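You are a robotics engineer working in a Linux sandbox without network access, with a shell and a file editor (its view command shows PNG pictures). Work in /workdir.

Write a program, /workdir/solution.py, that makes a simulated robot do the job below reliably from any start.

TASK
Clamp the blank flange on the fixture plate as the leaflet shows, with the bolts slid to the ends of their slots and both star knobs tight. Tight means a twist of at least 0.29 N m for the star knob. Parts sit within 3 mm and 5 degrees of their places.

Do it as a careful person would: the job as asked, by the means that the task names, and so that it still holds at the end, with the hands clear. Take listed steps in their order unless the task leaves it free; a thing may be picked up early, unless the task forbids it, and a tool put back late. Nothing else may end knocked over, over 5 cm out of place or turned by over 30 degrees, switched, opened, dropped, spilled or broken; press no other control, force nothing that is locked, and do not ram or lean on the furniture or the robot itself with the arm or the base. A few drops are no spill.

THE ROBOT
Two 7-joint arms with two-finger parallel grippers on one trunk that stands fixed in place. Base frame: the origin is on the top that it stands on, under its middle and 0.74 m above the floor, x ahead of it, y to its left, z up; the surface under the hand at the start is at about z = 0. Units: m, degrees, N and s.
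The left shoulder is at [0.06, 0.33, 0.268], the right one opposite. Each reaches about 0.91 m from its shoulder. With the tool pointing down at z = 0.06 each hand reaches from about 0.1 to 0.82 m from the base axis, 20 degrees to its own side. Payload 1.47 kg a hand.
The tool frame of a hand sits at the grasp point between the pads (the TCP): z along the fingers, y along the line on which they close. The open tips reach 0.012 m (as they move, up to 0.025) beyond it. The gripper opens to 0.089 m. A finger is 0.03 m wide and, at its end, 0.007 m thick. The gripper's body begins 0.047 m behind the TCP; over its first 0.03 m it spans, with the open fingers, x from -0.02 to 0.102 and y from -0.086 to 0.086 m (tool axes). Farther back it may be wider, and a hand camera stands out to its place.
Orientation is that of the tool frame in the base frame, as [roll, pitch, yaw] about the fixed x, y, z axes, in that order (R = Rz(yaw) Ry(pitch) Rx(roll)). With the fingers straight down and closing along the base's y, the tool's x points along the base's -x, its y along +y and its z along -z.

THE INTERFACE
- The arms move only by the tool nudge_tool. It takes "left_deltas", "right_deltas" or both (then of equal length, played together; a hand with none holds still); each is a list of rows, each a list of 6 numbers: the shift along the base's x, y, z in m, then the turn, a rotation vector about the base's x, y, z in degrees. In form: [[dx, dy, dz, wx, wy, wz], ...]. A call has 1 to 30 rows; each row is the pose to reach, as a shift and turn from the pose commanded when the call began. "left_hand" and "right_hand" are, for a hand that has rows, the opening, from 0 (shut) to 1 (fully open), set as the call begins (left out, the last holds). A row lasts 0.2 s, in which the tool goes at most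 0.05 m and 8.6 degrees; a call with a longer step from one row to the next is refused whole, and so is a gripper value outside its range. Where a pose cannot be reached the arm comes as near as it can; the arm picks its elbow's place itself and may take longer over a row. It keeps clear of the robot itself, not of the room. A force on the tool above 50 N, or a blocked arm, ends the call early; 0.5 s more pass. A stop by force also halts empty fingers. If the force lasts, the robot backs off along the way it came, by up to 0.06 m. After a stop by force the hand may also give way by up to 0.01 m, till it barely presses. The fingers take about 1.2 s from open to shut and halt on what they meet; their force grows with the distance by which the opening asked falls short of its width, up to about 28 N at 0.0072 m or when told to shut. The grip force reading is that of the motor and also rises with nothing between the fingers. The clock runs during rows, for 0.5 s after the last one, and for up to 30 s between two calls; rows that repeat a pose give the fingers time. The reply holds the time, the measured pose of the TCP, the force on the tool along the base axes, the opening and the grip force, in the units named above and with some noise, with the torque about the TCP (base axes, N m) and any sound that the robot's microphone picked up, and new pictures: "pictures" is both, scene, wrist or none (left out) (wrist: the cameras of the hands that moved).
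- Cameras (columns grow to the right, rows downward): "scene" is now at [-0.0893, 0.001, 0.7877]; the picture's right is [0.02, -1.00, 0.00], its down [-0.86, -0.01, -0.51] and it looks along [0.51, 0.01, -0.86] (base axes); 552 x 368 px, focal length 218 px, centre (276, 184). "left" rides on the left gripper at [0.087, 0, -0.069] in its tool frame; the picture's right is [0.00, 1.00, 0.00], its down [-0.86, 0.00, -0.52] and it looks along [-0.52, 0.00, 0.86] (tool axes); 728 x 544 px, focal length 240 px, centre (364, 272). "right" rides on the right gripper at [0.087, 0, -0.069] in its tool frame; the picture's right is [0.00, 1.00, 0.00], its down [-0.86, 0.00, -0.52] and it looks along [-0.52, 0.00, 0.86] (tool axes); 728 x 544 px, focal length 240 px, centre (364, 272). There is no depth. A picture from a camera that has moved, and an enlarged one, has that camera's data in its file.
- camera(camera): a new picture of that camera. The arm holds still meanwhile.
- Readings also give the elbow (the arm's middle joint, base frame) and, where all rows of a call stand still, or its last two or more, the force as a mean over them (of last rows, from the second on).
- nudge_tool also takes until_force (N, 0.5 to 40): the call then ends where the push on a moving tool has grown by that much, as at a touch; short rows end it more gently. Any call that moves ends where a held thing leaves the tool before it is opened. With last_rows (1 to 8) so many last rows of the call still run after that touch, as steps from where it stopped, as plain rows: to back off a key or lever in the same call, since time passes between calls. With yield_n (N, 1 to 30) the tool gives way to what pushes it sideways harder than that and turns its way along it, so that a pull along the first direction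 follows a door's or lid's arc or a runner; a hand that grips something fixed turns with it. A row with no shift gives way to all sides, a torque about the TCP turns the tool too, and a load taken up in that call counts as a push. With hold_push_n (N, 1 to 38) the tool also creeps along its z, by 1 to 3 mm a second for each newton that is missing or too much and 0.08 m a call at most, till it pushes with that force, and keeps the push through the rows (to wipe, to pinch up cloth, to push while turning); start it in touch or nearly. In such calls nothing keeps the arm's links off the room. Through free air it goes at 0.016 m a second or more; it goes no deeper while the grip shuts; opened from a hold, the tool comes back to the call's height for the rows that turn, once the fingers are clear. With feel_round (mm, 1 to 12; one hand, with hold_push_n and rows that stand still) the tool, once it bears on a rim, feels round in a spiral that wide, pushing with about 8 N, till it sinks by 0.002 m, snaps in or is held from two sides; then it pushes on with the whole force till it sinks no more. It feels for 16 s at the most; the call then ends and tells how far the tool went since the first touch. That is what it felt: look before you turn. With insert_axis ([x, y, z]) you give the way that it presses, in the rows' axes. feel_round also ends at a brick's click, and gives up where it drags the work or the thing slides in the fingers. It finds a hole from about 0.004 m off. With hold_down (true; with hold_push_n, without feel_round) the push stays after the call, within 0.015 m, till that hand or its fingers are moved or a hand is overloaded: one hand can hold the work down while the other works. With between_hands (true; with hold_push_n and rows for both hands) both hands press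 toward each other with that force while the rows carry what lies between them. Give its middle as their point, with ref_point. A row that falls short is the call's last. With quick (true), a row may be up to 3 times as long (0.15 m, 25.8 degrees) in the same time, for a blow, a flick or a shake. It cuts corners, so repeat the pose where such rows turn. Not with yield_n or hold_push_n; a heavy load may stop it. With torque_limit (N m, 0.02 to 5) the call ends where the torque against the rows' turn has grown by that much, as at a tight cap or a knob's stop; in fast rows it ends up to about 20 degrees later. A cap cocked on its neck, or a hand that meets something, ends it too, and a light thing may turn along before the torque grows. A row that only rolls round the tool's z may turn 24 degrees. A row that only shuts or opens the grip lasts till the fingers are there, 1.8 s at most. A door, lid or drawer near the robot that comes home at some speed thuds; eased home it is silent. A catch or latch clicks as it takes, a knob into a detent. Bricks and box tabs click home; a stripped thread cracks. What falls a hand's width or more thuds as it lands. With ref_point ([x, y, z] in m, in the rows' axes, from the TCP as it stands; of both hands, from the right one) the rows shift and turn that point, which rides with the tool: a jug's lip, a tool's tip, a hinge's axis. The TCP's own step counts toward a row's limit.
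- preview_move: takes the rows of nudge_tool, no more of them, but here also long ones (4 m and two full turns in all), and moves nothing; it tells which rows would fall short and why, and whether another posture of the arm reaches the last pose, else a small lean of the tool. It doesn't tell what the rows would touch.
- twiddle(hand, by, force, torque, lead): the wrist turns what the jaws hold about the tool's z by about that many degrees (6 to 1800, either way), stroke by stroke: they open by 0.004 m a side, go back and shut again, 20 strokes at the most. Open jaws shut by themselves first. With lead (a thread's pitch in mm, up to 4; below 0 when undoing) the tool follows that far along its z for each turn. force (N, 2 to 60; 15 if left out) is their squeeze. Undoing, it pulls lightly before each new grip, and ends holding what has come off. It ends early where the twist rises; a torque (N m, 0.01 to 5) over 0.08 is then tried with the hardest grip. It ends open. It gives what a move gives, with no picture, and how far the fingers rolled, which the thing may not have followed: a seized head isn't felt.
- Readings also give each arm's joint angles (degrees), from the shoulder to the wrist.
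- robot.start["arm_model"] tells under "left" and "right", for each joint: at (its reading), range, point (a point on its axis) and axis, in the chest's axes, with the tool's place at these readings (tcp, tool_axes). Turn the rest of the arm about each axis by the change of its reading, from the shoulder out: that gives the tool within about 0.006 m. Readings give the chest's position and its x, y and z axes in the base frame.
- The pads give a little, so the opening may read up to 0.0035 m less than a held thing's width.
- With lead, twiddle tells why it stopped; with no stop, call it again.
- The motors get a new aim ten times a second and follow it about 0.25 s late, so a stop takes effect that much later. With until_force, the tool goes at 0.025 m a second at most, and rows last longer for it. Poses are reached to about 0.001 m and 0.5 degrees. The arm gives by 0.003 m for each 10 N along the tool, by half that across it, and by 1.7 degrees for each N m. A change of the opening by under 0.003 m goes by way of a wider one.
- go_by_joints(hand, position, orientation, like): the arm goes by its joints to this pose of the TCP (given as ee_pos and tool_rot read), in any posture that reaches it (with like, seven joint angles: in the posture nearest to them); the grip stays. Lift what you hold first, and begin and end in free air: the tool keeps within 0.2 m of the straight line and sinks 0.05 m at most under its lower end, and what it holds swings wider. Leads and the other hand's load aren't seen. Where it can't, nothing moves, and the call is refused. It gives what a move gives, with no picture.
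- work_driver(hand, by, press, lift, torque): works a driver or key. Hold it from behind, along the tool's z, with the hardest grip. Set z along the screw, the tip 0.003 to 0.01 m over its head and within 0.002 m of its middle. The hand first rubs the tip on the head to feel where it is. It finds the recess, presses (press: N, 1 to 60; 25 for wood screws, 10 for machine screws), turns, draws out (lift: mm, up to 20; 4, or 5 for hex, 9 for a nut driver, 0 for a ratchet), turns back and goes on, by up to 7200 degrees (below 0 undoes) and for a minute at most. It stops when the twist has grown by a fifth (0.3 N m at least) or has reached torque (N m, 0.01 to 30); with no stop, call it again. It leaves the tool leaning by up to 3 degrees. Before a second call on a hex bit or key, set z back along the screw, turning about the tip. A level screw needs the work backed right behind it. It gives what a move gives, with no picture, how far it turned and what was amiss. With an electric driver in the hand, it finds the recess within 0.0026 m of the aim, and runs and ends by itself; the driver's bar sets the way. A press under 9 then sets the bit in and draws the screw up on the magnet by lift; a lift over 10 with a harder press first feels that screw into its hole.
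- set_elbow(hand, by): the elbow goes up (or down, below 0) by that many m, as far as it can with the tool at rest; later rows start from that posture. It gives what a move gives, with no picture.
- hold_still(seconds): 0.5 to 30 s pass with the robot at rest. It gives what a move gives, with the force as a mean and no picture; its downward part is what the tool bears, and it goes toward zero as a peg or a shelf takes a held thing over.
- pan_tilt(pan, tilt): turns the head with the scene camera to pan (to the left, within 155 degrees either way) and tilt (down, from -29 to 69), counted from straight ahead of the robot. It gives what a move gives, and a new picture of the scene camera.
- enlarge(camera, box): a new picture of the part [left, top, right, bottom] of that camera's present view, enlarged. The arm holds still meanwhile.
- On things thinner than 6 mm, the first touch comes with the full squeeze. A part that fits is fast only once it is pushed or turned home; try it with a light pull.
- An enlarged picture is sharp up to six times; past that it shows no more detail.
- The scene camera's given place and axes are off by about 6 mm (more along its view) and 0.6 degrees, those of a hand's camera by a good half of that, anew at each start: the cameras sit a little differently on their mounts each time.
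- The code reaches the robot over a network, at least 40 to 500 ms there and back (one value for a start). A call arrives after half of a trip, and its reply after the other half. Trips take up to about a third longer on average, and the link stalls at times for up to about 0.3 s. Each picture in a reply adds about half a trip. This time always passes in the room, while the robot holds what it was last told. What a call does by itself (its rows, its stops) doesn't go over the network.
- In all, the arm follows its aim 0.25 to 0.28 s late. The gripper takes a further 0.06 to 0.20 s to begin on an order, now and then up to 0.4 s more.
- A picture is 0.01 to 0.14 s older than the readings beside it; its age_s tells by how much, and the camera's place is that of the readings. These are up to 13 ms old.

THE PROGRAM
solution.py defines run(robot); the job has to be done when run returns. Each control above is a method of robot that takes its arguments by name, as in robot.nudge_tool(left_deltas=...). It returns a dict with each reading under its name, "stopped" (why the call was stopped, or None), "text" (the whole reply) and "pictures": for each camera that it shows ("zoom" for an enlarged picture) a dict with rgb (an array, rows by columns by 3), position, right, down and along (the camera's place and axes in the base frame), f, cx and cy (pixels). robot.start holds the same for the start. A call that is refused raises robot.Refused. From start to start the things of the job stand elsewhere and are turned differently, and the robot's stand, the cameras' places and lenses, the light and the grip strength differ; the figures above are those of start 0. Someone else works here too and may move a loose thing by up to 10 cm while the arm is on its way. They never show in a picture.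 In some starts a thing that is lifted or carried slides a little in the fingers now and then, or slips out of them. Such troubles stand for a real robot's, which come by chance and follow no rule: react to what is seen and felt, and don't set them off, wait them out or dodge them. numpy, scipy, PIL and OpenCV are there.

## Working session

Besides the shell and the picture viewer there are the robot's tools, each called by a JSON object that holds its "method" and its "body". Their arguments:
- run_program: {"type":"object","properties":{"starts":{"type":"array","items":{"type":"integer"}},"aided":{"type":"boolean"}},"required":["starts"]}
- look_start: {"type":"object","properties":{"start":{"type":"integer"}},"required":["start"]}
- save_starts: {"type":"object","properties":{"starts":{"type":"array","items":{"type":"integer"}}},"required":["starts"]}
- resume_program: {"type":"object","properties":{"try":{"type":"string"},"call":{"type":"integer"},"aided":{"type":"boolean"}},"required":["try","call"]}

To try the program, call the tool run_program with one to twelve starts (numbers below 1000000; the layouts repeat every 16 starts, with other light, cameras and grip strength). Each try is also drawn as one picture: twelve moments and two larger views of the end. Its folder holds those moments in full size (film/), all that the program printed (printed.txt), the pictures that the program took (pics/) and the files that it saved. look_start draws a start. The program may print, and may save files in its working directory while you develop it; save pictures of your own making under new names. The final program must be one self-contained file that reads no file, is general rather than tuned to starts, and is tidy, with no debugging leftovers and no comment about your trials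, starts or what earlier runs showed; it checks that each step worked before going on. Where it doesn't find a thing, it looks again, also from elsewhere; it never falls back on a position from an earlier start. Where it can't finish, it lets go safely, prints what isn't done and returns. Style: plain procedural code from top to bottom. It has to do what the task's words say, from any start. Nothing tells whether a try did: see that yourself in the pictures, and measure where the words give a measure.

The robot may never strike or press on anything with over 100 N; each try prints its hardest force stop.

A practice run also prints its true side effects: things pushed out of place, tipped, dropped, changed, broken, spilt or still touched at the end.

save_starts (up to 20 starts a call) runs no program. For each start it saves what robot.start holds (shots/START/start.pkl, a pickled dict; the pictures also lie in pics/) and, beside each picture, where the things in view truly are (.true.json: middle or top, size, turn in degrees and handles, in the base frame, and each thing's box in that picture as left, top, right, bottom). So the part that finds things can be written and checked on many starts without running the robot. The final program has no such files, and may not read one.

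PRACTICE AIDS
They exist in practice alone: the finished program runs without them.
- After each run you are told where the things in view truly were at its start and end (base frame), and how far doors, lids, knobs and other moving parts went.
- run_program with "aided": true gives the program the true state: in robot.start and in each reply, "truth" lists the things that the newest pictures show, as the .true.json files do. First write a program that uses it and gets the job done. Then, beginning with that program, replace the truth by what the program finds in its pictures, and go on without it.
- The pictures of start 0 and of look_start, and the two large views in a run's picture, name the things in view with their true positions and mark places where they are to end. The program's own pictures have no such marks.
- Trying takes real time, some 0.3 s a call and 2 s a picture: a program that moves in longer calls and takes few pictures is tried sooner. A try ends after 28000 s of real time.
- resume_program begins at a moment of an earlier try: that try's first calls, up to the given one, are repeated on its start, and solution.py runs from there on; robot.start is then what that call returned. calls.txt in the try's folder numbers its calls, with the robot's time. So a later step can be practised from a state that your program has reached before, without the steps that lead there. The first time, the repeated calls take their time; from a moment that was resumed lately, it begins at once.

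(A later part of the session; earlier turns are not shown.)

{"method": "run_program", "body": {"starts": [1025,1027,1028,1030,1031,1032,1034,1037], "aided": true}}

```text
start 1025: the program ran to its end; ended at 971 s after 505 calls; force stops 0; side effects: none; picture: runs/027_start1025/film.png
truly, at the start (base frame, m): centring plug middle [0.209, 0.253, 0.023], turned -155.0 degrees; blank flange middle [0.092, 0.166, 0.016], turned -165.0 degrees; heel post middle [0.317, 0.424, 0.02], turned 14.0 degrees; slot bolt middle [0.159, -0.101, 0.039], turned 178.0 degrees; clamp strap middle [0.342, -0.191, 0.007], turned -143.0 degrees; thick washer middle [0.156, -0.019, 0.004], turned -170.0 degrees; heel post middle [0.302, 0.289, 0.02], turned 121.0 degrees; slot bolt middle [0.263, -0.157, 0.039], turned 85.0 degrees; clamp strap middle [0.092, 0.018, 0.007], turned -74.0 degrees; thick washer middle [0.179, -0.198, 0.004], turned 176.0 degrees; star knob middle [0.245, -0.296, 0.015], turned -90.0 degrees; star knob middle [0.237, -0.458, 0.015], turned -48.0 degrees; leaflet middle [0.557, 0.11, 0.133], turned -86.0 degrees; pin holder middle [0.215, 0.37, 0.011], turned -90.0 degrees
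truly, at the end (base frame, m): centring plug middle [0.29, 0.07, 0.043], turned -125.0 degrees; blank flange middle [0.29, 0.07, 0.06], turned -133.0 degrees; heel post middle [0.29, 0.198, 0.042], turned -49.0 degrees; slot bolt middle [0.288, -0.017, 0.052], turned 176.0 degrees; clamp strap middle [0.29, 0.166, 0.061], turned 89.0 degrees; thick washer middle [0.29, 0.157, 0.072], turned -172.0 degrees; heel post middle [0.29, -0.058, 0.042], turned 61.0 degrees; clamp strap middle [0.289, -0.026, 0.061], turned -89.0 degrees; star knob middle [0.288, -0.017, 0.091], turned -101.0 degrees; star knob middle [0.289, 0.157, 0.091], turned 9.0 degrees
The flange is clamped and both knobs are tight.
cpu 230 MB 374

start 1027: the program ran to its end; ended at 872 s after 508 calls; force stops 0; side effects: none; picture: runs/027_start1027/film.png
truly, at the start (base frame, m): centring plug middle [0.155, 0.232, 0.023], turned -92.0 degrees; blank flange middle [0.402, 0.215, 0.016], turned -177.0 degrees; heel post middle [0.333, 0.379, 0.02], turned -75.0 degrees; slot bolt middle [0.106, -0.088, 0.039], turned -41.0 degrees; clamp strap middle [0.377, -0.437, 0.007], turned 45.0 degrees; thick washer middle [0.153, -0.338, 0.004], turned 96.0 degrees; heel post middle [0.163, 0.084, 0.02], turned -61.0 degrees; slot bolt middle [0.34, -0.35, 0.039], turned 41.0 degrees; clamp strap middle [0.226, -0.34, 0.007], turned 95.0 degrees; thick washer middle [0.195, -0.199, 0.004], turned -44.0 degrees; star knob middle [0.151, -0.426, 0.015], turned 51.0 degrees; star knob middle [0.345, -0.271, 0.015], turned -93.0 degrees; leaflet middle [0.544, -0.087, 0.133], turned -87.0 degrees; pin holder middle [0.265, 0.27, 0.011], turned -90.0 degrees
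truly, at the end (base frame, m): centring plug middle [0.34, -0.03, 0.043], turned -91.0 degrees; blank flange middle [0.34, -0.03, 0.06], turned 153.0 degrees; heel post middle [0.34, -0.158, 0.042], turned -135.0 degrees; slot bolt middle [0.34, -0.117, 0.052], turned -3.0 degrees; clamp strap middle [0.34, 0.065, 0.061], turned 90.0 degrees; heel post middle [0.34, 0.098, 0.042], turned -61.0 degrees; slot bolt middle [0.339, 0.057, 0.052], turned 87.0 degrees; clamp strap middle [0.34, -0.126, 0.061], turned -89.0 degrees; thick washer middle [0.34, 0.057, 0.072], turned -15.0 degrees; star knob middle [0.34, -0.117, 0.091], turned 83.0 degrees; star knob middle [0.339, 0.057, 0.091], turned -119.0 degrees
the strap is not where it was; trying again
The flange is clamped and both knobs are tight.
cpu 185 MB 372

start 1028: the program ran to its end; ended at 945 s after 488 calls; force stops 0; side effects: none; picture: runs/027_start1028/film.png
truly, at the start (base frame, m): centring plug middle [0.163, 0.25, 0.023], turned 86.0 degrees; blank flange middle [0.561, 0.491, 0.016], turned -174.0 degrees; slot bolt middle [0.407, -0.108, 0.039], turned 110.0 degrees; clamp strap middle [0.18, 0.062, 0.007], turned -102.0 degrees; thick washer middle [0.388, -0.18, 0.004], turned 1.0 degrees; heel post middle [0.345, 0.413, 0.02], turned -29.0 degrees; slot bolt middle [0.422, -0.038, 0.039], turned -117.0 degrees; clamp strap middle [0.498, -0.098, 0.007], turned 5.0 degrees; thick washer middle [0.287, -0.233, 0.004], turned 75.0 degrees; star knob middle [0.15, -0.056, 0.015], turned -77.0 degrees; star knob middle [0.23, -0.079, 0.015], turned -42.0 degrees; leaflet middle [0.613, 0.164, 0.133], turned -92.0 degrees; pin holder middle [0.265, 0.47, 0.011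], turned -90.0 degrees
truly, at the end (base frame, m): centring plug middle [0.34, 0.17, 0.043], turned 149.0 degrees; blank flange middle [0.34, 0.17, 0.06], turned 157.0 degrees; heel post middle [0.34, 0.042, 0.042], turned -100.0 degrees; slot bolt middle [0.34, 0.257, 0.052], turned 87.0 degrees; clamp strap middle [0.34, 0.266, 0.061], turned 90.0 degrees; thick washer middle [0.34, 0.257, 0.072], turned -32.0 degrees; heel post middle [0.34, 0.298, 0.042], turned -90.0 degrees; clamp strap middle [0.339, 0.074, 0.061], turned -90.0 degrees; star knob middle [0.34, 0.257, 0.091], turned -124.0 degrees; star knob middle [0.339, 0.083, 0.091], turned -97.0 degrees; pin holder middle [0.265, 0.47, 0.011], turned -90.0 degrees
the washer is not where it was; trying again
The flange is clamped and both knobs are tight.
cpu 228 MB 374

start 1030: the program ran to its end; ended at 923 s after 486 calls; force stops 0; side effects: none; picture: runs/027_start1030/film.png
truly, at the start (base frame, m): centring plug middle [0.418, 0.506, 0.023], turned 1.0 degrees; blank flange middle [0.445, 0.381, 0.016], turned -89.0 degrees; heel post middle [0.195, 0.174, 0.02], turned -94.0 degrees; slot bolt middle [0.149, -0.199, 0.039], turned 57.0 degrees; clamp strap middle [0.34, -0.318, 0.007], turned -172.0 degrees; thick washer middle [0.478, -0.235, 0.004], turned 49.0 degrees; heel post middle [0.189, 0.31, 0.02], turned 14.0 degrees; slot bolt middle [0.239, 0.025, 0.039], turned 109.0 degrees; clamp strap middle [0.438, -0.128, 0.007], turned 120.0 degrees; thick washer middle [0.226, -0.124, 0.004], turned 56.0 degrees; star knob middle [0.424, -0.38, 0.015], turned 176.0 degrees; star knob middle [0.123, -0.078, 0.015], turned -128.0 degrees; leaflet middle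 [0.601, 0.044, 0.133], turned -90.0 degrees; pin holder middle [0.265, 0.37, 0.011], turned -90.0 degrees
truly, at the end (base frame, m): centring plug middle [0.34, 0.07, 0.043], turned -47.0 degrees; blank flange middle [0.34, 0.07, 0.06], turned -125.0 degrees; heel post middle [0.34, 0.198, 0.042], turned -124.0 degrees; clamp strap middle [0.34, -0.025, 0.061], turned -89.0 degrees; thick washer middle [0.34, 0.157, 0.072], turned 142.0 degrees; heel post middle [0.34, -0.058, 0.042], turned 12.0 degrees; slot bolt middle [0.339, 0.157, 0.052], turned 87.0 degrees; clamp strap middle [0.34, 0.165, 0.061], turned 89.0 degrees; star knob middle [0.339, 0.157, 0.091], turned -170.0 degrees; star knob middle [0.34, -0.017, 0.091], turned 140.0 degrees
the post is not where it was; trying again
The flange is clamped and both knobs are tight.
cpu 214 MB 372

start 1031: the program ran to its end; ended at 963 s after 548 calls; force stops 0; side effects: none; picture: runs/027_start1031/film.png
truly, at the start (base frame, m): centring plug middle [0.101, 0.089, 0.023], turned -61.0 degrees; blank flange middle [0.437, 0.15, 0.016], turned -115.0 degrees; heel post middle [0.09, -0.107, 0.02], turned -10.0 degrees; slot bolt middle [0.447, -0.176, 0.039], turned 168.0 degrees; clamp strap middle [0.276, -0.774, 0.007], turned 117.0 degrees; thick washer middle [0.243, -0.453, 0.004], turned -70.0 degrees; heel post middle [0.169, -0.134, 0.02], turned -10.0 degrees; slot bolt middle [0.187, -0.269, 0.039], turned -7.0 degrees; clamp strap middle [0.33, -0.517, 0.007], turned 67.0 degrees; thick washer middle [0.176, -0.612, 0.004], turned 178.0 degrees; star knob middle [0.107, -0.473, 0.015], turned 35.0 degrees; star knob middle [0.307, -0.657, 0.015], turned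 -15.0 degrees; pin holder middle [0.265, 0.07, 0.011], turned -90.0 degrees; leaflet middle [0.6, -0.331, 0.133], turned -97.0 degrees
truly, at the end (base frame, m): centring plug middle [0.34, -0.23, 0.043], turned -61.0 degrees; blank flange middle [0.34, -0.23, 0.06], turned -146.0 degrees; heel post middle [0.34, -0.358, 0.042], turned 147.0 degrees; slot bolt middle [0.34, -0.143, 0.052], turned 177.0 degrees; clamp strap middle [0.34, -0.135, 0.061], turned 89.0 degrees; thick washer middle [0.34, -0.317, 0.072], turned 53.0 degrees; heel post middle [0.34, -0.102, 0.042], turned 20.0 degrees; clamp strap middle [0.34, -0.326, 0.061], turned -90.0 degrees; thick washer middle [0.34, -0.143, 0.072], turned -34.0 degrees; star knob middle [0.34, -0.317, 0.091], turned 51.0 degrees; star knob middle [0.34, -0.143, 0.091], turned 9.0 degrees
the post is not where it was; trying again
The flange is clamped and both knobs are tight.
cpu 227 MB 372

start 1032: the program ran to its end; ended at 1105 s after 498 calls; force stops 0; side effects: none; picture: runs/027_start1032/film.png
truly, at the start (base frame, m): centring plug middle [0.259, 0.584, 0.023], turned -177.0 degrees; blank flange middle [0.48, 0.427, 0.016], turned -90.0 degrees; heel post middle [0.446, 0.106, 0.02], turned 174.0 degrees; slot bolt middle [0.094, 0.073, 0.039], turned 107.0 degrees; clamp strap middle [0.257, -0.24, 0.007], turned 91.0 degrees; thick washer middle [0.224, -0.002, 0.004], turned 147.0 degrees; heel post middle [0.182, 0.254, 0.02], turned 156.0 degrees; slot bolt middle [0.404, -0.052, 0.039], turned -34.0 degrees; clamp strap middle [0.08, -0.18, 0.007], turned -147.0 degrees; thick washer middle [0.165, -0.174, 0.004], turned -30.0 degrees; star knob middle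 [0.241, -0.097, 0.015], turned -68.0 degrees; star knob middle [0.383, -0.131, 0.015], turned -147.0 degrees; leaflet middle [0.596, 0.083, 0.133], turned -94.0 degrees; pin holder middle [0.265, 0.42, 0.011], turned -90.0 degrees
truly, at the end (base frame, m): centring plug middle [0.34, 0.12, 0.043], turned 92.0 degrees; blank flange middle [0.34, 0.12, 0.06], turned -120.0 degrees; heel post middle [0.34, 0.248, 0.042], turned -67.0 degrees; slot bolt middle [0.34, 0.033, 0.052], turned 86.0 degrees; clamp strap middle [0.34, 0.215, 0.061], turned 89.0 degrees; thick washer middle [0.34, 0.207, 0.072], turned 54.0 degrees; heel post middle [0.34, -0.008, 0.042], turned -82.0 degrees; slot bolt middle [0.339, 0.207, 0.052], turned -94.0 degrees; clamp strap middle [0.34, 0.024, 0.061], turned -88.0 degrees; star knob middle [0.339, 0.207, 0.091], turned -116.0 degrees; star knob middle [0.34, 0.033, 0.091], turned 137.0 degrees; pin holder middle [0.265, 0.42, 0.011], turned -90.0 degrees
the bolt is not where it was; trying again
The flange is clamped and both knobs are tight.
cpu 203 MB 372

start 1034: the program ran to its end; ended at 1067 s after 501 calls; force stops 0; side effects: none; picture: runs/027_start1034/film.png
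truly, at the start (base frame, m): centring plug middle [0.132, -0.154, 0.023], turned -134.0 degrees; blank flange middle [0.387, 0.003, 0.016], turned -178.0 degrees; heel post middle [0.243, -0.07, 0.02], turned -71.0 degrees; slot bolt middle [0.257, -0.447, 0.039], turned -81.0 degrees; clamp strap middle [0.261, -0.727, 0.007], turned -97.0 degrees; thick washer middle [0.391, -0.454, 0.004], turned -35.0 degrees; heel post middle [0.433, 0.161, 0.02], turned 18.0 degrees; slot bolt middle [0.155, -0.437, 0.039], turned -65.0 degrees; clamp strap middle [0.069, -0.628, 0.007], turned -79.0 degrees; thick washer middle [0.361, -0.592, 0.004], turned -28.0 degrees; star knob middle [0.442, -0.701, 0.015], turned 168.0 degrees; star knob middle [0.479, -0.514, 0.015], turned 158.0 degrees; leaflet middle [0.588, -0.172, 0.133], turned -85.0 degrees; pin holder middle [0.265, 0.07, 0.011], turned -90.0 degrees
truly, at the end (base frame, m): centring plug middle [0.34, -0.23, 0.043], turned 166.0 degrees; blank flange middle [0.34, -0.23, 0.06], turned 151.0 degrees; heel post middle [0.34, -0.102, 0.042], turned -162.0 degrees; slot bolt middle [0.34, -0.143, 0.052], turned -3.0 degrees; clamp strap middle [0.34, -0.325, 0.061], turned -89.0 degrees; thick washer middle [0.34, -0.143, 0.072], turned 84.0 degrees; heel post middle [0.34, -0.358, 0.042], turned -179.0 degrees; clamp strap middle [0.34, -0.134, 0.061], turned 90.0 degrees; thick washer middle [0.34, -0.317, 0.072], turned 95.0 degrees; star knob middle [0.339, -0.317, 0.091], turned -157.0 degrees; star knob middle [0.34, -0.143, 0.091], turned 130.0 degrees
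the post is not where it was; trying again
The flange is clamped and both knobs are tight.
cpu 168 MB 379

start 1037: the program ran to its end; ended at 1359 s after 746 calls; force stops 0; side effects: none; picture: runs/027_start1037/film.png
truly, at the start (base frame, m): centring plug middle [0.225, 0.123, 0.023], turned -17.0 degrees; blank flange middle [0.422, 0.434, 0.016], turned -46.0 degrees; heel post middle [0.266, 0.251, 0.02], turned 3.0 degrees; slot bolt middle [0.097, -0.183, 0.039], turned -67.0 degrees; clamp strap middle [0.189, 0.013, 0.007], turned -50.0 degrees; thick washer middle [0.354, -0.172, 0.004], turned -108.0 degrees; heel post middle [0.418, 0.293, 0.02], turned 137.0 degrees; slot bolt middle [0.341, -0.223, 0.039], turned -165.0 degrees; clamp strap middle [0.496, -0.304, 0.007], turned -180.0 degrees; thick washer middle [0.166, -0.318, 0.004], turned 73.0 degrees; star knob middle [0.225, -0.171, 0.015], turned 162.0 degrees; star knob middle [0.249, -0.42, 0.015], turned 80.0 degrees; leaflet middle [0.59, 0.059, 0.133], turned -96.0 degrees; pin holder middle [0.265, 0.37, 0.011], turned -90.0 degrees
truly, at the end (base frame, m): centring plug middle [0.34, 0.07, 0.043], turned -49.0 degrees; blank flange middle [0.34, 0.07, 0.06], turned -107.0 degrees; heel post middle [0.34, 0.198, 0.042], turned 124.0 degrees; clamp strap middle [0.34, 0.165, 0.061], turned 90.0 degrees; thick washer middle [0.34, 0.157, 0.072], turned -48.0 degrees; heel post middle [0.34, -0.058, 0.042], turned 122.0 degrees; slot bolt middle [0.339, 0.157, 0.052], turned -93.0 degrees; clamp strap middle [0.339, -0.026, 0.061], turned -87.0 degrees; star knob middle [0.339, 0.157, 0.091], turned 131.0 degrees; star knob middle [0.34, -0.017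, 0.091], turned 83.0 degrees
the post is not where it was; trying again
the post is not where it was; trying again
the post is not where it was; trying again
the flange is not where it was; trying again
The flange is clamped and both knobs are tight.
cpu 499 MB 396
```

```bash
cd /workdir && for d in runs/027_*; do echo == $d; grep "raises\|REFUSED\|relay True\|screw_tight\|CRASH\|find_again\|search_plate" $d/debug.txt | cut -c1-200; done
```

```text
== runs/027_start1025
[386] screw_tight z 0.0761 M [ 0.01 -0.02  0.47]
[389] plan_step right cost 8.9 relay True open 0.059 at [ 0.2454 -0.2968  0.    ] pitch 20 yaw -0
[485] screw_tight z 0.0761 M [ 0.03 -0.05  0.55]
[498] screw_tight z 0.0762 M [-0.27  0.14  0.56]
== runs/027_start1027
[199] take raises Trouble the strap is not where it was
[199] try_step raises Trouble the strap is not where it was
[207] find_again last [ 0.377  -0.4377  0.    ]
[270] plan_step right cost 18.4 relay True open 0.089 at [ 0.1532 -0.3375 -0.    ] pitch 30 yaw 60
[389] screw_tight z 0.0756 M [-0.1  -0.02  0.57]
[392] plan_step right cost 10.2 relay True open 0.059 at [ 0.1523 -0.426  -0.    ] pitch 30 yaw 60
[488] screw_tight z 0.0761 M [-0.08  0.04  0.5 ]
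[501] screw_tight z 0.0764 M [0.04 0.04 0.68]
== runs/027_start1028
[270] take raises Trouble the washer is not where it was
[270] try_step raises Trouble the washer is not where it was
[278] find_again last [ 0.2868 -0.2331  0.    ]
[391] screw_tight z 0.0761 M [0.04 0.03 0.52]
[468] screw_tight z 0.0752 M [0.   0.   0.45]
[483] screw_tight z 0.0767 M [ 0.05 -0.02  0.74]
== runs/027_start1030
[140] take raises Trouble the post is not where it was
[140] try_step raises Trouble the post is not where it was
[148] find_again last [0.1884 0.3102 0.    ]
[387] screw_tight z 0.0765 M [ 0.03 -0.02  0.53]
[466] screw_tight z 0.0760 M [-0.01  0.    0.5 ]
[479] screw_tight z 0.0768 M [0.12 0.03 0.63]
== runs/027_start1031
[135] check_hold raises Trouble the post is not where it was
[135] lower raises Trouble the post is not where it was
[135] try_step raises Trouble the post is not where it was
[155] find_again last [ 0.1196 -0.0979  0.1246]
[155] plan_step right cost 17.0 relay True open 0.038 at [ 0.1012 -0.2016  0.0116] pitch 60 yaw -30
[412] screw_tight z 0.0758 M [-0.06 -0.01  0.51]
[415] plan_step right cost 9.9 relay True open 0.059 at [ 0.1071 -0.4734  0.    ] pitch 20 yaw -60
[529] screw_tight z 0.0752 M [0.04 0.72 0.56]
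[542] screw_tight z 0.0763 M [-0.11 -0.06  0.63]
== runs/027_start1032
[92] let_down raises Trouble the bolt is not where it was
[92] try_step raises Trouble the bolt is not where it was
[105] find_again last [0.0947 0.0739 0.001 ]
[402] screw_tight z 0.0761 M [0.05 0.03 0.56]
[479] screw_tight z 0.0751 M [ 0.04 -0.03  0.51]
[492] screw_tight z 0.0762 M [ 0.08 -0.01  0.56]
== runs/027_start1034
[127] take raises Trouble the post is not where it was
[127] try_step raises Trouble the post is not where it was
[150] find_again last [ 0.4339  0.161  -0.    ]
[390] screw_tight z 0.0764 M [-0.04 -0.03  0.55]
[482] screw_tight z 0.0771 M [ 0.08 -0.01  0.51]
[495] screw_tight z 0.0763 M [0.17 0.08 0.62]
== runs/027_start1037
[118] take raises Trouble the post is not where it was
[118] try_step raises Trouble the post is not where it was
[131] find_again last [0.4176 0.2928 0.    ]
[151] plan_step left cost 19.8 relay True open 0.038 at [0.4655 0.2099 0.0116] pitch 60 yaw -90
[164]    REFUSED go_by_joints left [0.54  0.424 0.124] [ -33.   35.    0.   98.   47.   90. -142.] it found no way there; nothing moved
[165]    REFUSED go_by_joints left [0.54  0.424 0.124] [ -33.   35.    0.   98.   47.   90. -142.] it found no way there; nothing moved
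[166]    REFUSED go_by_joints left [0.54  0.424 0.124] [ -33.   35.    0.   98.   47.   90. -142.] it found no way there; nothing moved
[167]    REFUSED go_by_joints left [0.54  0.441 0.154] [ -35.   34.    0.   95.   46.   94. -140.] it found no way there; nothing moved
[169]    REFUSED go_by_joints left [0.54  0.441 0.154] [ -35.   34.    0.   95.   46.   94. -140.] it found no way there; nothing moved
[170]    REFUSED go_by_joints left [0.54  0.424 0.124] [ -33.   35.    0.   98.   47.   90. -142.] it found no way there; nothing moved
[171]    REFUSED go_by_joints left [0.54  0.424 0.124] [ -33.   35.    0.   98.   47.   90. -142.] it found no way there; nothing moved
[172]    REFUSED go_by_joints left [0.54  0.441 0.154] [ -35.   34.    0.   95.   46.   94. -140.] it found no way there; nothing moved
[173]    REFUSED go_by_joints left [0.54  0.441 0.154] [ -35.   34.    0.   95.   46.   94. -140.] it found no way there; nothing moved
[174]    REFUSED go_by_joints left [0.54  0.461 0.189] [ -37.   33.    0.   90.   45.   99. -137.] it found no way there; nothing moved
[193] check_hold raises Trouble the post is not where it was
[193] lower raises Trouble the post is not where it was
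[193] try_step raises Trouble the post is not where it was
[214] find_again last [0.5415 0.3498 0.024 ]
[269] search_plate missing 1
[288] plan_step left cost 17.7 relay True open 0.038 at [0.5205 0.3576 0.0116] pitch 60 yaw -60
[304]    REFUSED go_by_joints left [0.459 0.621 0.16 ] [ -58.   30.    0.  101.   50.   89. -138.] it found no way there; nothing moved
[305]    REFUSED go_by_joints left [0.467 0.606 0.13 ] [ -56.   31.    0.  104.   51.   85. -141.] it found no way there; nothing moved
[306]    REFUSED go_by_joints left [0.467 0.606 0.13 ] [ -56.   31.    0.  104.   51.   85. -141.] it found no way there; nothing moved
[307]    REFUSED go_by_joints left [0.459 0.621 0.16 ] [ -58.   30.    0.  101.   50.   89. -138.] it found no way there; nothing moved
[308]    REFUSED go_by_joints left [0.459 0.621 0.16 ] [ -58.   30.    0.  101.   50.   89. -138.] it found no way there; nothing moved
[309]    REFUSED go_by_joints left [0.449 0.639 0.195] [ -61.   28.    0.   97.   48.   94. -136.] it found no way there; nothing moved
[311]    REFUSED go_by_joints left [0.449 0.639 0.195] [ -61.   28.    0.   97.   48.   94. -136.] it found no way there; nothing moved
[312]    REFUSED go_by_joints left [0.467 0.606 0.13 ] [ -56.   31.    0.  104.   51.   85. -141.] it found no way there; nothing moved
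[313]    REFUSED go_by_joints left [0.467 0.606 0.13 ] [ -56.   31.    0.  104.   51.   85. -141.] it found no way there; nothing moved
[314]    REFUSED go_by_joints left [0.459 0.621 0.16 ] [ -58.   30.    0.  101.   50.   89. -138.] it found no way there; nothing moved
[315]    REFUSED go_by_joints left [0.459 0.621 0.16 ] [ -58.   30.    0.  101.   50.   89. -138.] it found no way there; nothing moved
[316]    REFUSED go_by_joints left [0.449 0.639 0.195] [ -61.   28.    0.   97.   48.   94. -136.] it found no way there; nothing moved
[318]    REFUSED go_by_joints left [0.449 0.639 0.195] [ -61.   28.    0.   97.   48.   94. -136.] it found no way there; nothing moved
[319]    REFUSED go_by_joints left [0.431 0.669 0.255] [ -64.   28.    0.   88.   47.  103. -131.] it found no way there; nothing moved
[338] check_hold raises Trouble the post is not where it was
[338] lower raises Trouble the post is not where it was
[338] try_step raises Trouble the post is not where it was
[350] find_again last [0.5001 0.5489 0.2206]
[350] plan_step left cost 18.1 relay True open 0.038 at [0.5595 0.4588 0.0116] pitch 90 yaw 126
[426] check_hold raises Trouble the flange is not where it was
[426] lower raises Trouble the flange is not where it was
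[426] try_step raises Trouble the flange is not where it was
[433] find_again last [0.4215 0.4355 0.1255]
[519] plan_step right cost 15.5 relay True open 0.042 at [ 0.1661 -0.3181  0.    ] pitch 30 yaw 90
[631] screw_tight z 0.0763 M [-0.06  0.02  0.5 ]
[634] plan_step right cost 8.2 relay True open 0.059 at [ 0.2492 -0.42    0.    ] pitch 10 yaw -0
[727] screw_tight z 0.0762 M [-0.01  0.04  0.49]
[740] screw_tight z 0.0763 M [0.1  0.02 0.6 ]
```

```bash
cd /workdir && awk '/===== post 1/,/===== plug/' runs/027_start1037/debug.txt | cut -c1-220 | head -120
```

```text
[105] ===== post 1 t 205.7
[105] plan_step left cost 1.0 relay None open 0.038 at [0.4177 0.2925 0.    ] pitch 0 yaw -60
[112] confirm True 1.60 moved [-0.1  0.3  0. ] err [-0.4 -0.2 -0.6] yaw 0.4 tilt 0.0/0
[118] take raises Trouble the post is not where it was
[118] try_step raises Trouble the post is not where it was
[126] detect post(0.458,0.234,0) 0.49
[131] detect post(0.465,0.210,90) 0.66
[131] find_again last [0.4176 0.2928 0.    ]
[131] plan_step left cost 3.2 relay None open 0.038 at [ 0.2664  0.251  -0.    ] pitch 10 yaw 45
[135] confirm True 1.36 moved [0.2 0.5 0. ] err [ 0.6  0.5 -0.6] yaw 0.2 tilt 0.0/0
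[139] take width 0.0236 z 0.0419 F [ 0.   0.7 -0.2]
[141] measure_hold change [-0.  -0.2 -0.1] [0.  0.1 0. ] err [-0.1  0.3 -1. ] yaw 0.2 tilt 0.3/0
[144] measure_hold change [ 0.4 -0.1  2. ] [0. 0. 0.] err [ 0.1  0.1 -1. ] yaw 0.1 tilt 0.2/0
[147] push_to left [ -0.1   0.  -13.7] F [-0.4  1.3  0.2] stop
[148]    stop nudge_tool {'hold_push_n': 7, 'feel_round': 4, 'insert_axis': [0, 0, -1]} stopped in row 3 (left hand): it sank and bears again, or is held from two sides; the commanded pose is now the measured one []
[148] lower True off [-0.2  0.4  0.2]
[151] measure_on_plate post score 0.92 [0.3397 0.1984 0.022 ] err [-0.3  0.4 -0.6] yaw -0.5 tilt 0.0/0
[151] check_seat [-0.5  0.6 -0. ]
[151] ===== post -1 t 320.7
[151] plan_step left cost 19.8 relay True open 0.038 at [0.4655 0.2099 0.0116] pitch 60 yaw -90
[156] confirm True 1.06 moved [ 0.3 -0.6  0. ] err [ 0.2 -1.4 -0.4] yaw -0.1 tilt 90.0/90
[160] take width 0.0235 z 0.0377 F [ 0.7 -0.9  1.5]
[162] measure_hold change [-0.   0.  -0.1] [-0.1 -0.1 -0.2] err [ 0.2 -2.  -0.4] yaw 0.0 tilt 90.3/90
[164]    REFUSED go_by_joints left [0.54  0.424 0.124] [ -33.   35.    0.   98.   47.   90. -142.] it found no way there; nothing moved
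[165]    REFUSED go_by_joints left [0.54  0.424 0.124] [ -33.   35.    0.   98.   47.   90. -142.] it found no way there; nothing moved
[166]    REFUSED go_by_joints left [0.54  0.424 0.124] [ -33.   35.    0.   98.   47.   90. -142.] it found no way there; nothing moved
[167]    REFUSED go_by_joints left [0.54  0.441 0.154] [ -35.   34.    0.   95.   46.   94. -140.] it found no way there; nothing moved
[169]    REFUSED go_by_joints left [0.54  0.441 0.154] [ -35.   34.    0.   95.   46.   94. -140.] it found no way there; nothing moved
[170]    REFUSED go_by_joints left [0.54  0.424 0.124] [ -33.   35.    0.   98.   47.   90. -142.] it found no way there; nothing moved
[171]    REFUSED go_by_joints left [0.54  0.424 0.124] [ -33.   35.    0.   98.   47.   90. -142.] it found no way there; nothing moved
[172]    REFUSED go_by_joints left [0.54  0.441 0.154] [ -35.   34.    0.   95.   46.   94. -140.] it found no way there; nothing moved
[173]    REFUSED go_by_joints left [0.54  0.441 0.154] [ -35.   34.    0.   95.   46.   94. -140.] it found no way there; nothing moved
[174]    REFUSED go_by_joints left [0.54  0.461 0.189] [ -37.   33.    0.   90.   45.   99. -137.] it found no way there; nothing moved
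[178] measure_hold change [-0.  -0.2 -0. ] [-0.  -0.2  0. ] err [ 1.5  0.4 -1.5] yaw 0.2 tilt 0.2/1
[179] push_to left [-0.2 -0.  -4.2] F [0.5 0.4 1.5] stop
[181] plan_step left cost 0.3 relay None open 0.038 at [ 0.5402  0.3498 -0.    ] pitch 0 yaw -60
[186] confirm True 1.60 moved [-0.5  0.  -0. ] err [ 0.7 -0.2 -0.6] yaw -0.3 tilt 0.0/0
[190] take width 0.0235 z 0.0422 F [0.2 0.1 0.9]
[192] measure_hold change [0.  0.  1.5] [ 0. -0. -0.] err [ 9.9 -5.2 20.3] yaw -0.5 tilt 0.3/29
[193]    stop go_by_joints {'hand': 'left'} stopped (left hand): the held thing left the tool; the commanded pose is now the measured one []
[193] check_hold raises Trouble the post is not where it was
[193] lower raises Trouble the post is not where it was
[193] try_step raises Trouble the post is not where it was
[203] detect post(0.424,0.219,0) 0.36
[208] detect post(0.520,0.358,90) 0.53
[214] find_again last [0.5415 0.3498 0.024 ]
[241] detect nothing
[241] detect post(0.521,0.357,90) 0.56
[255] measure_on_plate post score 0.04 [ 0.3402 -0.0582  0.022 ] err [   0.2 -256.2   -0.6] yaw 0.0 tilt 0.0/0
[255] measure_on_plate post score 0.04 [ 0.3402 -0.0582  0.022 ] err [   0.2 -256.2   -0.6] yaw 0.0 tilt 0.0/0
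[255] measure_on_plate post score -0.02 [ 0.257  -0.109   0.0456] err [ -72.3 -290.9    3.6] yaw -0.3 tilt 90.0/0
[255] measure_on_plate post score 0.13 [0.3536 0.1767 0.0538] err [ 13.6 -21.3  31.2] yaw 0.5 tilt 0.0/0
[255] measure_on_plate post score 0.15 [0.3536 0.1764 0.0538] err [ 13.6 -21.6  31.2] yaw -0.3 tilt 0.0/0
[255] measure_on_plate post score 0.17 [ 0.3697 -0.0965  0.034 ] err [  29.7 -294.5   11.4] yaw 0.0 tilt 0.0/0
[255] measure_on_plate post score 0.05 [0.3418 0.2354 0.0654] err [ 5.5 18.4 23.4] yaw 0.5 tilt 90.0/0
[255] measure_on_plate post score 0.15 [ 0.4154 -0.0137  0.0456] err [  56.  -213.3    3.6] yaw 0.2 tilt 90.0/0
[255] measure_on_plate post score 0.11 [0.3965 0.0735 0.034 ] err [  56.5 -124.5   11.4] yaw 0.0 tilt 0.0/0
[255] measure_on_plate post score 0.11 [0.3964 0.0735 0.034 ] err [  56.4 -124.5   11.4] yaw 0.0 tilt 0.0/0
[262] measure_on_plate post score 0.12 [ 0.3697 -0.0965  0.034 ] err [  29.7 -294.5   11.4] yaw 0.0 tilt 0.0/0
[269] measure_on_plate post score 0.15 [0.3536 0.1764 0.0538] err [ 13.6 -21.6  31.2] yaw -0.3 tilt 0.0/0
[269] search_plate missing 1
[288] detect nothing
[288] detect post(0.520,0.358,90) 0.66
[288] plan_step left cost 17.7 relay True open 0.038 at [0.5205 0.3576 0.0116] pitch 60 yaw -60
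[295] confirm True 1.30 moved [0.7 0.3 0. ] err [ 1.7 -0.1 -0.4] yaw -0.3 tilt 90.0/90
[299] feel_down z 0.0288 F [ 0.1  0.  -0.2] True
[300] take width 0.0242 z 0.0295 F [ 0.1 -2.6  1.9]
[302] measure_hold change [ 0.9 -0.  -0.5] [-0.  -0.1 -0.1] err [-0.  -0.5  0.4] yaw 0.3 tilt 90.3/90
[304]    REFUSED go_by_joints left [0.459 0.621 0.16 ] [ -58.   30.    0.  101.   50.   89. -138.] it found no way there; nothing moved
[305]    REFUSED go_by_joints left [0.467 0.606 0.13 ] [ -56.   31.    0.  104.   51.   85. -141.] it found no way there; nothing moved
[306]    REFUSED go_by_joints left [0.467 0.606 0.13 ] [ -56.   31.    0.  104.   51.   85. -141.] it found no way there; nothing moved
[307]    REFUSED go_by_joints left [0.459 0.621 0.16 ] [ -58.   30.    0.  101.   50.   89. -138.] it found no way there; nothing moved
[308]    REFUSED go_by_joints left [0.459 0.621 0.16 ] [ -58.   30.    0.  101.   50.   89. -138.] it found no way there; nothing moved
[309]    REFUSED go_by_joints left [0.449 0.639 0.195] [ -61.   28.    0.   97.   48.   94. -136.] it found no way there; nothing moved
[311]    REFUSED go_by_joints left [0.449 0.639 0.195] [ -61.   28.    0.   97.   48.   94. -136.] it found no way there; nothing moved
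[312]    REFUSED go_by_joints left [0.467 0.606 0.13 ] [ -56.   31.    0.  104.   51.   85. -141.] it found no way there; nothing moved
[313]    REFUSED go_by_joints left [0.467 0.606 0.13 ] [ -56.   31.    0.  104.   51.   85. -141.] it found no way there; nothing moved
[314]    REFUSED go_by_joints left [0.459 0.621 0.16 ] [ -58.   30.    0.  101.   50.   89. -138.] it found no way there; nothing moved
[315]    REFUSED go_by_joints left [0.459 0.621 0.16 ] [ -58.   30.    0.  101.   50.   89. -138.] it found no way there; nothing moved
[316]    REFUSED go_by_joints left [0.449 0.639 0.195] [ -61.   28.    0.   97.   48.   94. -136.] it found no way there; nothing moved
[318]    REFUSED go_by_joints left [0.449 0.639 0.195] [ -61.   28.    0.   97.   48.   94. -136.] it found no way there; nothing moved
[319]    REFUSED go_by_joints left [0.431 0.669 0.255] [ -64.   28.    0.   88.   47.  103. -131.] it found no way there; nothing moved
[323] measure_hold change [-0.8 -0.1  0.5] [-0.  -0.1  0. ] err [ 0.4  0.9 -0.8] yaw -0.2 tilt 0.3/0
[324] push_to left [ 0.   0.1 -4.6] F [-0.6 -0.1 -0.9] stop
[326] plan_step left cost 0.4 relay None open 0.038 at [ 0.5002  0.5498 -0.    ] pitch 0 yaw -60
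[331] confirm True 1.68 moved [ 0.2 -0.4 -0. ] err [ 0.4  0.4 -0.6] yaw 0.1 tilt 0.0/0
[335] take width 0.0238 z 0.0428 F [ 0.5 -0.6  0.1]
[337] measure_hold change [ 0.  -0.2 -0.5] [-0.  0. -0.] err [ 0.2  0.4 -0.5] yaw 0.2 tilt 0.4/0
[338] check_hold raises Trouble the post is not where it was
[338] lower raises Trouble the post is not where it was
[338] try_step raises Trouble the post is not where it was
[345] detect post(0.568,0.449,0) 0.41
[350] detect post(0.559,0.459,90) 0.79
[350] find_again last [0.5001 0.5489 0.2206]
[350] plan_step left cost 18.1 relay True open 0.038 at [0.5595 0.4588 0.0116] pitch 90 yaw 126
[354] confirm True 0.81 moved [0.5 0.1 0. ] err [ 0.   0.8 -0.4] yaw -0.4 tilt 90.0/90
[358] feel_down z 0.0245 F [0.9 0.  1.7] False
[359] take width 0.0236 z 0.0251 F [1.7 0.  3.1]
[361] measure_hold change [ 0.  -0.1  0.1] [-0.   0.1 -0.1] err [-0.3  0.6  0.8] yaw -0.2 tilt 90.0/90
[365] measure_hold change [ 0.1 -0.   0.1] [ 0. -0. -0.] err [0.1 0.  0.7] yaw -0.3 tilt 89.9/90
[366] push_to left [-0.2 -0.2 -5.6] F [ 0.2 -0.2  1.4] stop
[368] plan_step left cost 10.8 relay None open 0.038 at [0.4315 0.574  0.0116] pitch 30 yaw -180
[373] confirm True 0.83 moved [ 0.  -0.1  0. ] err [ 0.3 -0.3 -0.4] yaw 0.2 tilt 90.0/90
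[377] take width 0.0238 z 0.0323 F [-1.   0.   1.2]
[379] measure_hold change [-1.3 -0.1  0.7] [ 0.1 -0.1 -0. ] err [ 0.1 -0.8 -1.3] yaw -0.3 tilt 89.8/90
[384] measure_hold change [-0.  0. -0.] [-0.  -0.1 -0. ] err [ 1.8  0.2 -1. ] yaw -0.0 tilt 0.4/0
[387] push_to left [ -1.   -0.4 -13.1] F [ 0.7 -0.2 -0.5] stop
[388]    stop nudge_tool {'hold_push_n': 7, 'feel_round': 4, 'insert_axis': [0, 0, -1]} stopped in row 3 (left hand): it sank and bears again, or is held from two sides; the commanded pose is now the measured one []
[388] lower True off [2.2 0.5 0.7]
[391] measure_on_plate post score 0.74 [ 0.34   -0.0583  0.022 ] err [ 0.  -0.3 -0.6] yaw -0.3 tilt 0.0/0
[391] check_seat [-0.2 -0.   0. ]
[391] ===== plug 1 t 775.4
```

```bash
cd /workdir && cat data.py core.py ed.py; ls runs/027_start1037 runs/027_start1037/pics | head -40; sed -n 195,216p runs/027_start1037/calls.txt | cut -c1-160
```

```text
from core import *
def run_views(d):
    """views (nominal mounts), scene view and truth from a dev run folder"""
    log=pickle.load(open(d+'/log.pkl','rb'));files=sorted(f for f in glob.glob(d+'/pics/*.png') if not f.split('/')[-1].startswith('000'))
    now={};views=[];truth={};scene=None;k=0
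    for n,(name,kw,r) in enumerate(log):
        now.update(r)
        for t in r.get('truth') or []: truth.setdefault((t['name'],tuple(np.round(t['centre'],2))),t)
        if name=='start':start=r;continue
        for cam,p in (r.get('pictures') or {}).items():
            p=dict(p,rgb=np.array(Image.open(files[k]).convert('RGB')));k+=1
            if cam=='scene': scene=scene_view(p);continue
            h=kw.get('camera',cam);job=dict(now=now);tool=tool_pose(job,h)
            v=dict(view_of(p,tool@MOUNT,[(gripper_shape(round(opening_of(job,h)/MM),with_camera=False),tool)]),hand=h,tool=tool,call=n,truth=r.get('truth'),file=files[k-1])
            views.append(v)
    return dict(views=views,scene=scene,truth=list(truth.values()),start=start,log=log)
RUNS=sorted(glob.glob('/workdir/runs/01[56]_start*'),key=lambda d:int(d.split('start')[1]))
NAMES={'centring plug':'plug','blank flange':'flange','heel post':'post','slot bolt':'bolt','clamp strap':'strap','thick washer':'washer','star knob':'knob','pin holder':'holder'}
def true_things(truth):
    out=[]
    for t in truth:
        if t['name'] in NAMES:
            n=NAMES[t['name']];out.append(dict(name=n,pose=frame((*t['centre'][:2],0),(0,0,t['yaw']+{'strap':180,'holder':90}.get(n,0)))))
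    return out
def printed_poses(d):
    out=[]
    for l in open(d+'/printed.txt').read().split('\n')[:2]:
        txt=l.replace('[',' ').replace(']',' ').split();out.append(frame([float(x) for x in txt[1:4]],(0,0,float(txt[4]))))
    return out
def calibrated(d):
    D=run_views(d);P,M,leaf=pickle.load(open('/workdir/cal16.pkl','rb'))[d]
    for v in D['views']: v['pose']=v['tool']@M[v['hand']]
    arms={h:arm_model(D['start'],h) for h in HANDS}
    D['fixed']=[dict(name='mast',pose=frame())]+[dict(name='column',pose=frame(a['shoulder']*[1,1,0])) for a in arms.values()]+[dict(name='plate',pose=P),dict(name='leaflet',pose=leaf)]
    D['true']=true_things(D['truth']);D['plate']=P;D['arms']=arms;D['mounts']=M
    return D
def zooms(d):
    """all enlarged hand views of a full dev run, with calibrated mounts; each with the nearest true part to the picture's middle"""
    log=pickle.load(open(d+'/log.pkl','rb'));snaps=pickle.load(open(d+'/snap.pkl','rb'))
    files=sorted(f for f in glob.glob(d+'/pics/*.png') if not f.split('/')[-1].startswith('000'))
    now={};k=0;out=[]
    for n,(name,kw,r) in enumerate(log):
        now.update(r)
        if name=='start':continue
        for cam,p in (r.get('pictures') or {}).items():
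            k+=1
            if cam!='zoom' or n<=snaps[0][0]:continue
            sn=[s for s in snaps if s[0]<n][-1];job=pickle.loads(sn[2]);job['now']=now
            h=kw['camera'];tool=tool_pose(job,h);w=opening_of(job,h)
            def load(p=p,f=files[k-1],tool=tool,job=job,h=h,w=w):
                return dict(view_of(dict(p,rgb=np.array(Image.open(f).convert('RGB'))),tool@job['mounts'][h],[(gripper_shape(round(w/MM),with_camera=False),tool)]),hand=h,tool=tool,**job['tints'][h])
            part=sn[1][0];T=[t for t in r.get('truth') or [] if NAMES.get(t['name'])==part]
            if not T:continue
            t=min(T,key=lambda t:np.linalg.norm(t['centre']-tool[:3,3]))
            if np.linalg.norm(t['centre']-tool[:3,3])>0.15:continue
            pose=frame(t['centre'],(0,0,t['yaw']+180*(part=='strap')))@frame(-MODELS[part]['middle'])
            kind='held' if w<width_of(part)+0.004 else 'seat' if pose[2,3]>0.006 else 'rest'
            things=[x for x in job['things'] if x['name']!=part or any(x is y for y in job['seated'].values())]
            out.append(dict(run=d,call=n,name=part,side=sn[1][1],kind=kind,pose=pose,tilt=t['tilt'],load=load,tool=tool,things=things,job=job,file=files[k-1]))
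    return out
def job_at(d,call):
    log=pickle.load(open(d+'/log.pkl','rb'));snaps=pickle.load(open(d+'/snap.pkl','rb'))
    sn=[s for s in snaps if s[0]<=call][-1];job=pickle.loads(sn[2]);now={}
    for name,kw,r in log[:call+1]: now.update(r)
    job['now']=now;return job,sn[1]
import glob,json,pickle,time,sys
from PIL import Image
for _f in sorted(glob.glob('/workdir/src/*.py')): exec(compile(open(_f).read(),_f,'exec'))
np.set_printoptions(precision=4,suppress=True,linewidth=170)
def picpose(p):
    T=frame(p['position']);U,_,V=np.linalg.svd(np.c_[p['right'],p['down'],p['along']]);T[:3,:3]=U@V;return T
def rgb_of(v): return np.clip(v['image']**2,0,255).astype(np.uint8)
def overlay(v,items,scale=1,im=None):
    im=cv2.resize(rgb_of(v),None,fx=scale,fy=scale,interpolation=cv2.INTER_CUBIC) if im is None else im
    for m,pose,*c in items:
        e=unhidden(m,pose,v,facing_edges(m,pose,v))
        for u in (project(v,apply(pose,e[:,:3]))+0.5)*scale-0.5: cv2.circle(im,(int(round(u[0])),int(round(u[1]))),1 if scale*v['f']>600 else 0,c[0] if c else (0,255,0),-1)
    return im
def wire(v,body,pose,im,scale=1,col=(255,255,0)):
    C=body['corners'].reshape(-1,8,3)
    for c in C:
        for a,b in [(i,(i+1)%4) for i in range(4)]+[(4+i,4+(i+1)%4) for i in range(4)]+[(i,i+4) for i in range(4)]:
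            P=apply(pose,np.linspace(c[a],c[b],20));P=P[apply(inverse(v['pose']),P)[:,2]>0.01]
            if len(P)>1: cv2.polylines(im,[(project(v,P)*scale).clip(-5000,5000).astype(np.int32)],False,col,1)
    return im
def sheet(ims,cols,name='/workdir/pics/m.png',w=None):
    if w: ims=[cv2.resize(i,(w,int(w*ims[0].shape[0]/ims[0].shape[1])),interpolation=cv2.INTER_AREA) for i in ims]
    ims=list(ims)+[np.zeros_like(ims[0])]*(-len(ims)%cols)
    Image.fromarray(np.concatenate([np.concatenate(ims[i:i+cols],1) for i in range(0,len(ims),cols)])).save(name)
def sub(p,*pairs):
    p='/workdir/'+p;s=open(p).read()
    for a,b in pairs:
        assert s.count(a)==1,(p,a,s.count(a))
        s=s.replace(a,b)
    open(p,'w').write(s)
def between(p,a,b,new):
    p='/workdir/'+p;s=open(p).read();i=s.index(a);j=s.index(b,i) if b else len(s)
    open(p,'w').write(s[:i]+new+s[j:])
runs/027_start1037:
calls.txt
debug.txt
film
film.png
log.pkl
pics
printed.txt
snap.pkl
solution.py

runs/027_start1037/pics:
000_left.json
000_left.png
000_right.json
000_right.png
000_scene.json
000_scene.png
008_scene.json
008_scene.png
012_left.json
012_left.png
014_left.json
014_left.png
017_left.json
017_left.png
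019_left.json
019_left.png
022_left.json
022_left.png
024_left.json
024_left.png
026_left.json
026_left.png
029_left.json
029_left.png
031_left.json
031_left.png
033_left.json
033_left.png
195 394.8 s go_by_joints
196 394.9 s enlarge
197 398.1 s go_by_joints
198 398.2 s enlarge
199 402.3 s nudge_tool
200 403.5 s go_by_joints
201 406.6 s go_by_joints
202 406.7 s enlarge
203 410.0 s go_by_joints
204 410.1 s enlarge
205 412.8 s go_by_joints
206 412.9 s camera
207 414.8 s go_by_joints
208 414.9 s camera
209 416.8 s go_by_joints
210 416.9 s camera
211 418.2 s go_by_joints
212 418.3 s camera
213 420.2 s go_by_joints
214 420.3 s camera
215 422.3 s go_by_joints
216 422.4 s camera
```

```bash
cd /workdir && awk '/===== post 1/,/===== plug/' runs/027_start1034/debug.txt | cut -c1-200 | head -40; echo; awk '/===== bolt 1/,/===== post 1/' runs/027_start1032/debug.txt | cut -c1-200 | head -60
```

```text
[100] ===== post 1 t 237.9
[100] plan_step right cost 0.6 relay None open 0.038 at [ 0.2427 -0.0696 -0.    ] pitch 0 yaw 45
[107] confirm True 1.76 moved [-0.2 -0.3  0. ] err [-0.5  0.1 -0.6] yaw -0.0 tilt 0.0/0
[111] take width 0.0242 z 0.0425 F [-0.2  0.2 -0.1]
[113] measure_hold change [ 0.   0.2 -0.4] [-0. -0. -0.] err [-0.5  0.4 -0.2] yaw 0.1 tilt 0.3/1
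[117] measure_hold change [-0.   0.1 -0. ] [ 0. -0. -0.] err [ 0.1 -0.3  0.1] yaw 0.1 tilt 0.2/1
[120] push_to left [-1.  -1.2 -4.4] F [0.2 1.2 1.4] stop
[120] lower True off [ 0.2 -0.2  0.5]
[123] measure_on_plate post score 0.88 [ 0.3402 -0.102   0.022 ] err [ 0.2  0.  -0.6] yaw -0.0 tilt 0.0/0
[123] check_seat [ 0.1 -0.  -0. ]
[123] ===== post -1 t 281.9
[123] plan_step right cost 1.0 relay None open 0.038 at [ 0.4339  0.161  -0.    ] pitch 0 yaw -45
[127] confirm False 0.01 moved [0. 0. 0.] err [ 17.9 -66.    7.4] yaw 0.3 tilt 0.0/90
[127] take raises Trouble the post is not where it was
[127] try_step raises Trouble the post is not where it was
[138] detect post(0.437,0.027,0) 0.41
[144] detect post(0.422,0.207,90) 0.61
[150] find_again last [ 0.4339  0.161  -0.    ]
[150] plan_step left cost 11.7 relay None open 0.038 at [0.4213 0.2079 0.0116] pitch 30 yaw 90
[154] confirm True 1.00 moved [ 0.1 -0.1  0. ] err [ 0.5 -0.4 -0.4] yaw -0.3 tilt 90.0/90
[158] take width 0.024 z 0.0325 F [0.4 0.2 0.5]
[160] measure_hold change [-0.6 -0.1  0.9] [-0.1 -0.1  0.1] err [ 0.1 -0.3 -0.8] yaw 0.5 tilt 89.8/90
[165] measure_hold change [ 0. -0.  0.] [-0. -0. -0.] err [-0.5 -1.1 -1.2] yaw 0.3 tilt 0.2/1
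[168] push_to left [-0.2  0.7 -5. ] F [-0.6 -0.8 -1.5] stop
[168] lower True off [-0.3 -1.2  2.2]
[171] measure_on_plate post score 0.00 [ 0.3402 -0.3591  0.022 ] err [ 0.2 -1.1 -0.6] yaw -0.3 tilt 0.0/0
[179] measure_on_plate post score 0.91 [ 0.3402 -0.358   0.022 ] err [ 0.2  0.  -0.6] yaw -0.1 tilt 0.0/0
[179] check_seat [-0.3  0.  -0. ]
[179] ===== plug 1 t 406.5

[51] ===== bolt 1 t 111.7
[51] plan_step left cost 1.8 relay None open 0.026 at [ 0.4038 -0.0518  0.    ] pitch 0 yaw -75
[59] confirm True 1.02 moved [ 0.  -0.2  0. ] err [-0.2 -0.   0. ] yaw 1.0 tilt 0.0/0
[63] take width 0.012 z 0.0752 F [-0.5 -0.2 -1.2]
[65] measure_hold change [-0.  -0.2  0.1] [ 0. -0. -0.] err [-0.6 -0.4 -0.5] yaw 0.9 tilt 0.1/1
[69] measure_hold change [-0.1 -0.2 -0. ] [ 0. -0.  0.] err [ 0.8 -0.1  0.5] yaw 0.3 tilt 0.1/1
[72] push_to left [ 0.3  0.5 -4.1] F [0.7 0.3 0.4] stop
[72] lower True off [-0.1 -0.2 -0. ]
[73] push_to left [-0.   0.2  0. ] F [ 0.1 -0.2  0.2] 
[74] nudge row [26.  -0.   0.1] at [298.3 206.4  86.9] F [-0.5 -0.8 -0.9] free True
[75] nudge row [26.  -0.1 -0.3] at [323.7 206.2  87.5] F [ 0.2 -0.1 -1. ] free True
[76] nudge row [21.   0.  -0.3] at [341.5 206.9  87.2] F [-2.3 -0.1  0.5] free False
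[79] measure_on_plate bolt score 0.56 [0.3397 0.2073 0.012 ] err [-0.3  0.3 -0. ] yaw -0.2 tilt 0.0/0
[79] check_seat [-0.3  0.4 -0. ]
[79] ===== bolt -1 t 199.7
[79] plan_step left cost 0.8 relay None open 0.026 at [ 0.0939  0.0734 -0.    ] pitch 0 yaw -75
[83] confirm True 1.24 moved [-0.2  0.4  0. ] err [-0.3  0.8 -0. ] yaw 0.1 tilt 0.0/0
[87] take width 0.0116 z 0.0748 F [-0.1 -0.7 -0.1]
[89] measure_hold change [-0.3 -0.3 22.5] [ 0.  -0.3  0.5] err [ 0.7 -0.1  1.1] yaw 2.6 tilt 0.4/0
[92] let_down raises Trouble the bolt is not where it was
[92] try_step raises Trouble the bolt is not where it was
[105] detect bolt(0.094,0.074,0) 0.96
[105] find_again last [0.0947 0.0739 0.001 ]
[105] plan_step left cost 0.8 relay None open 0.026 at [0.0944 0.0742 0.    ] pitch 0 yaw -75
[112] confirm True 1.26 moved [-0.3  0.3 -0. ] err [0.2 0.5 0. ] yaw 0.5 tilt 0.0/0
[116] take width 0.0114 z 0.0758 F [1.1 0.  0.3]
[118] measure_hold change [-0.7 -0.2  0.1] [-0.  -0.3  0.1] err [ 0.1  0.3 -0.5] yaw 0.6 tilt 0.2/0
[122] measure_hold change [-0.1 -0.1  0.1] [-0.  -0.2  0.1] err [-0.   0.9  0. ] yaw 0.2 tilt 0.1/0
[125] push_to left [-0.7  0.5 -3. ] F [ 0.5 -0.6  0.2] stop
[125] lower True off [ 0.9 -0.9  0. ]
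[126] push_to left [ 0.4 -0.2 -0.2] F [ 0.   0.  -0.5] 
[127] nudge row [26.   0.  -0.2] at [297.3  33.7  87.8] F [ 0.1  0.1 -0.6] free True
[128] nudge row [26.   0.  -0.2] at [323.1  33.8  87.7] F [-0.9 -0.2 -1. ] free True
[129] nudge row [21.3 -0.  -0.3] at [340.9  33.4  88.1] F [-2.8  0.6  0.6] free False
[132] measure_on_plate bolt score 0.55 [0.34   0.0338 0.012 ] err [ 0.   0.8 -0. ] yaw 0.3 tilt 0.0/0
[132] check_seat [-0.1  0.8 -0. ]
[132] ===== post 1 t 305.7
```

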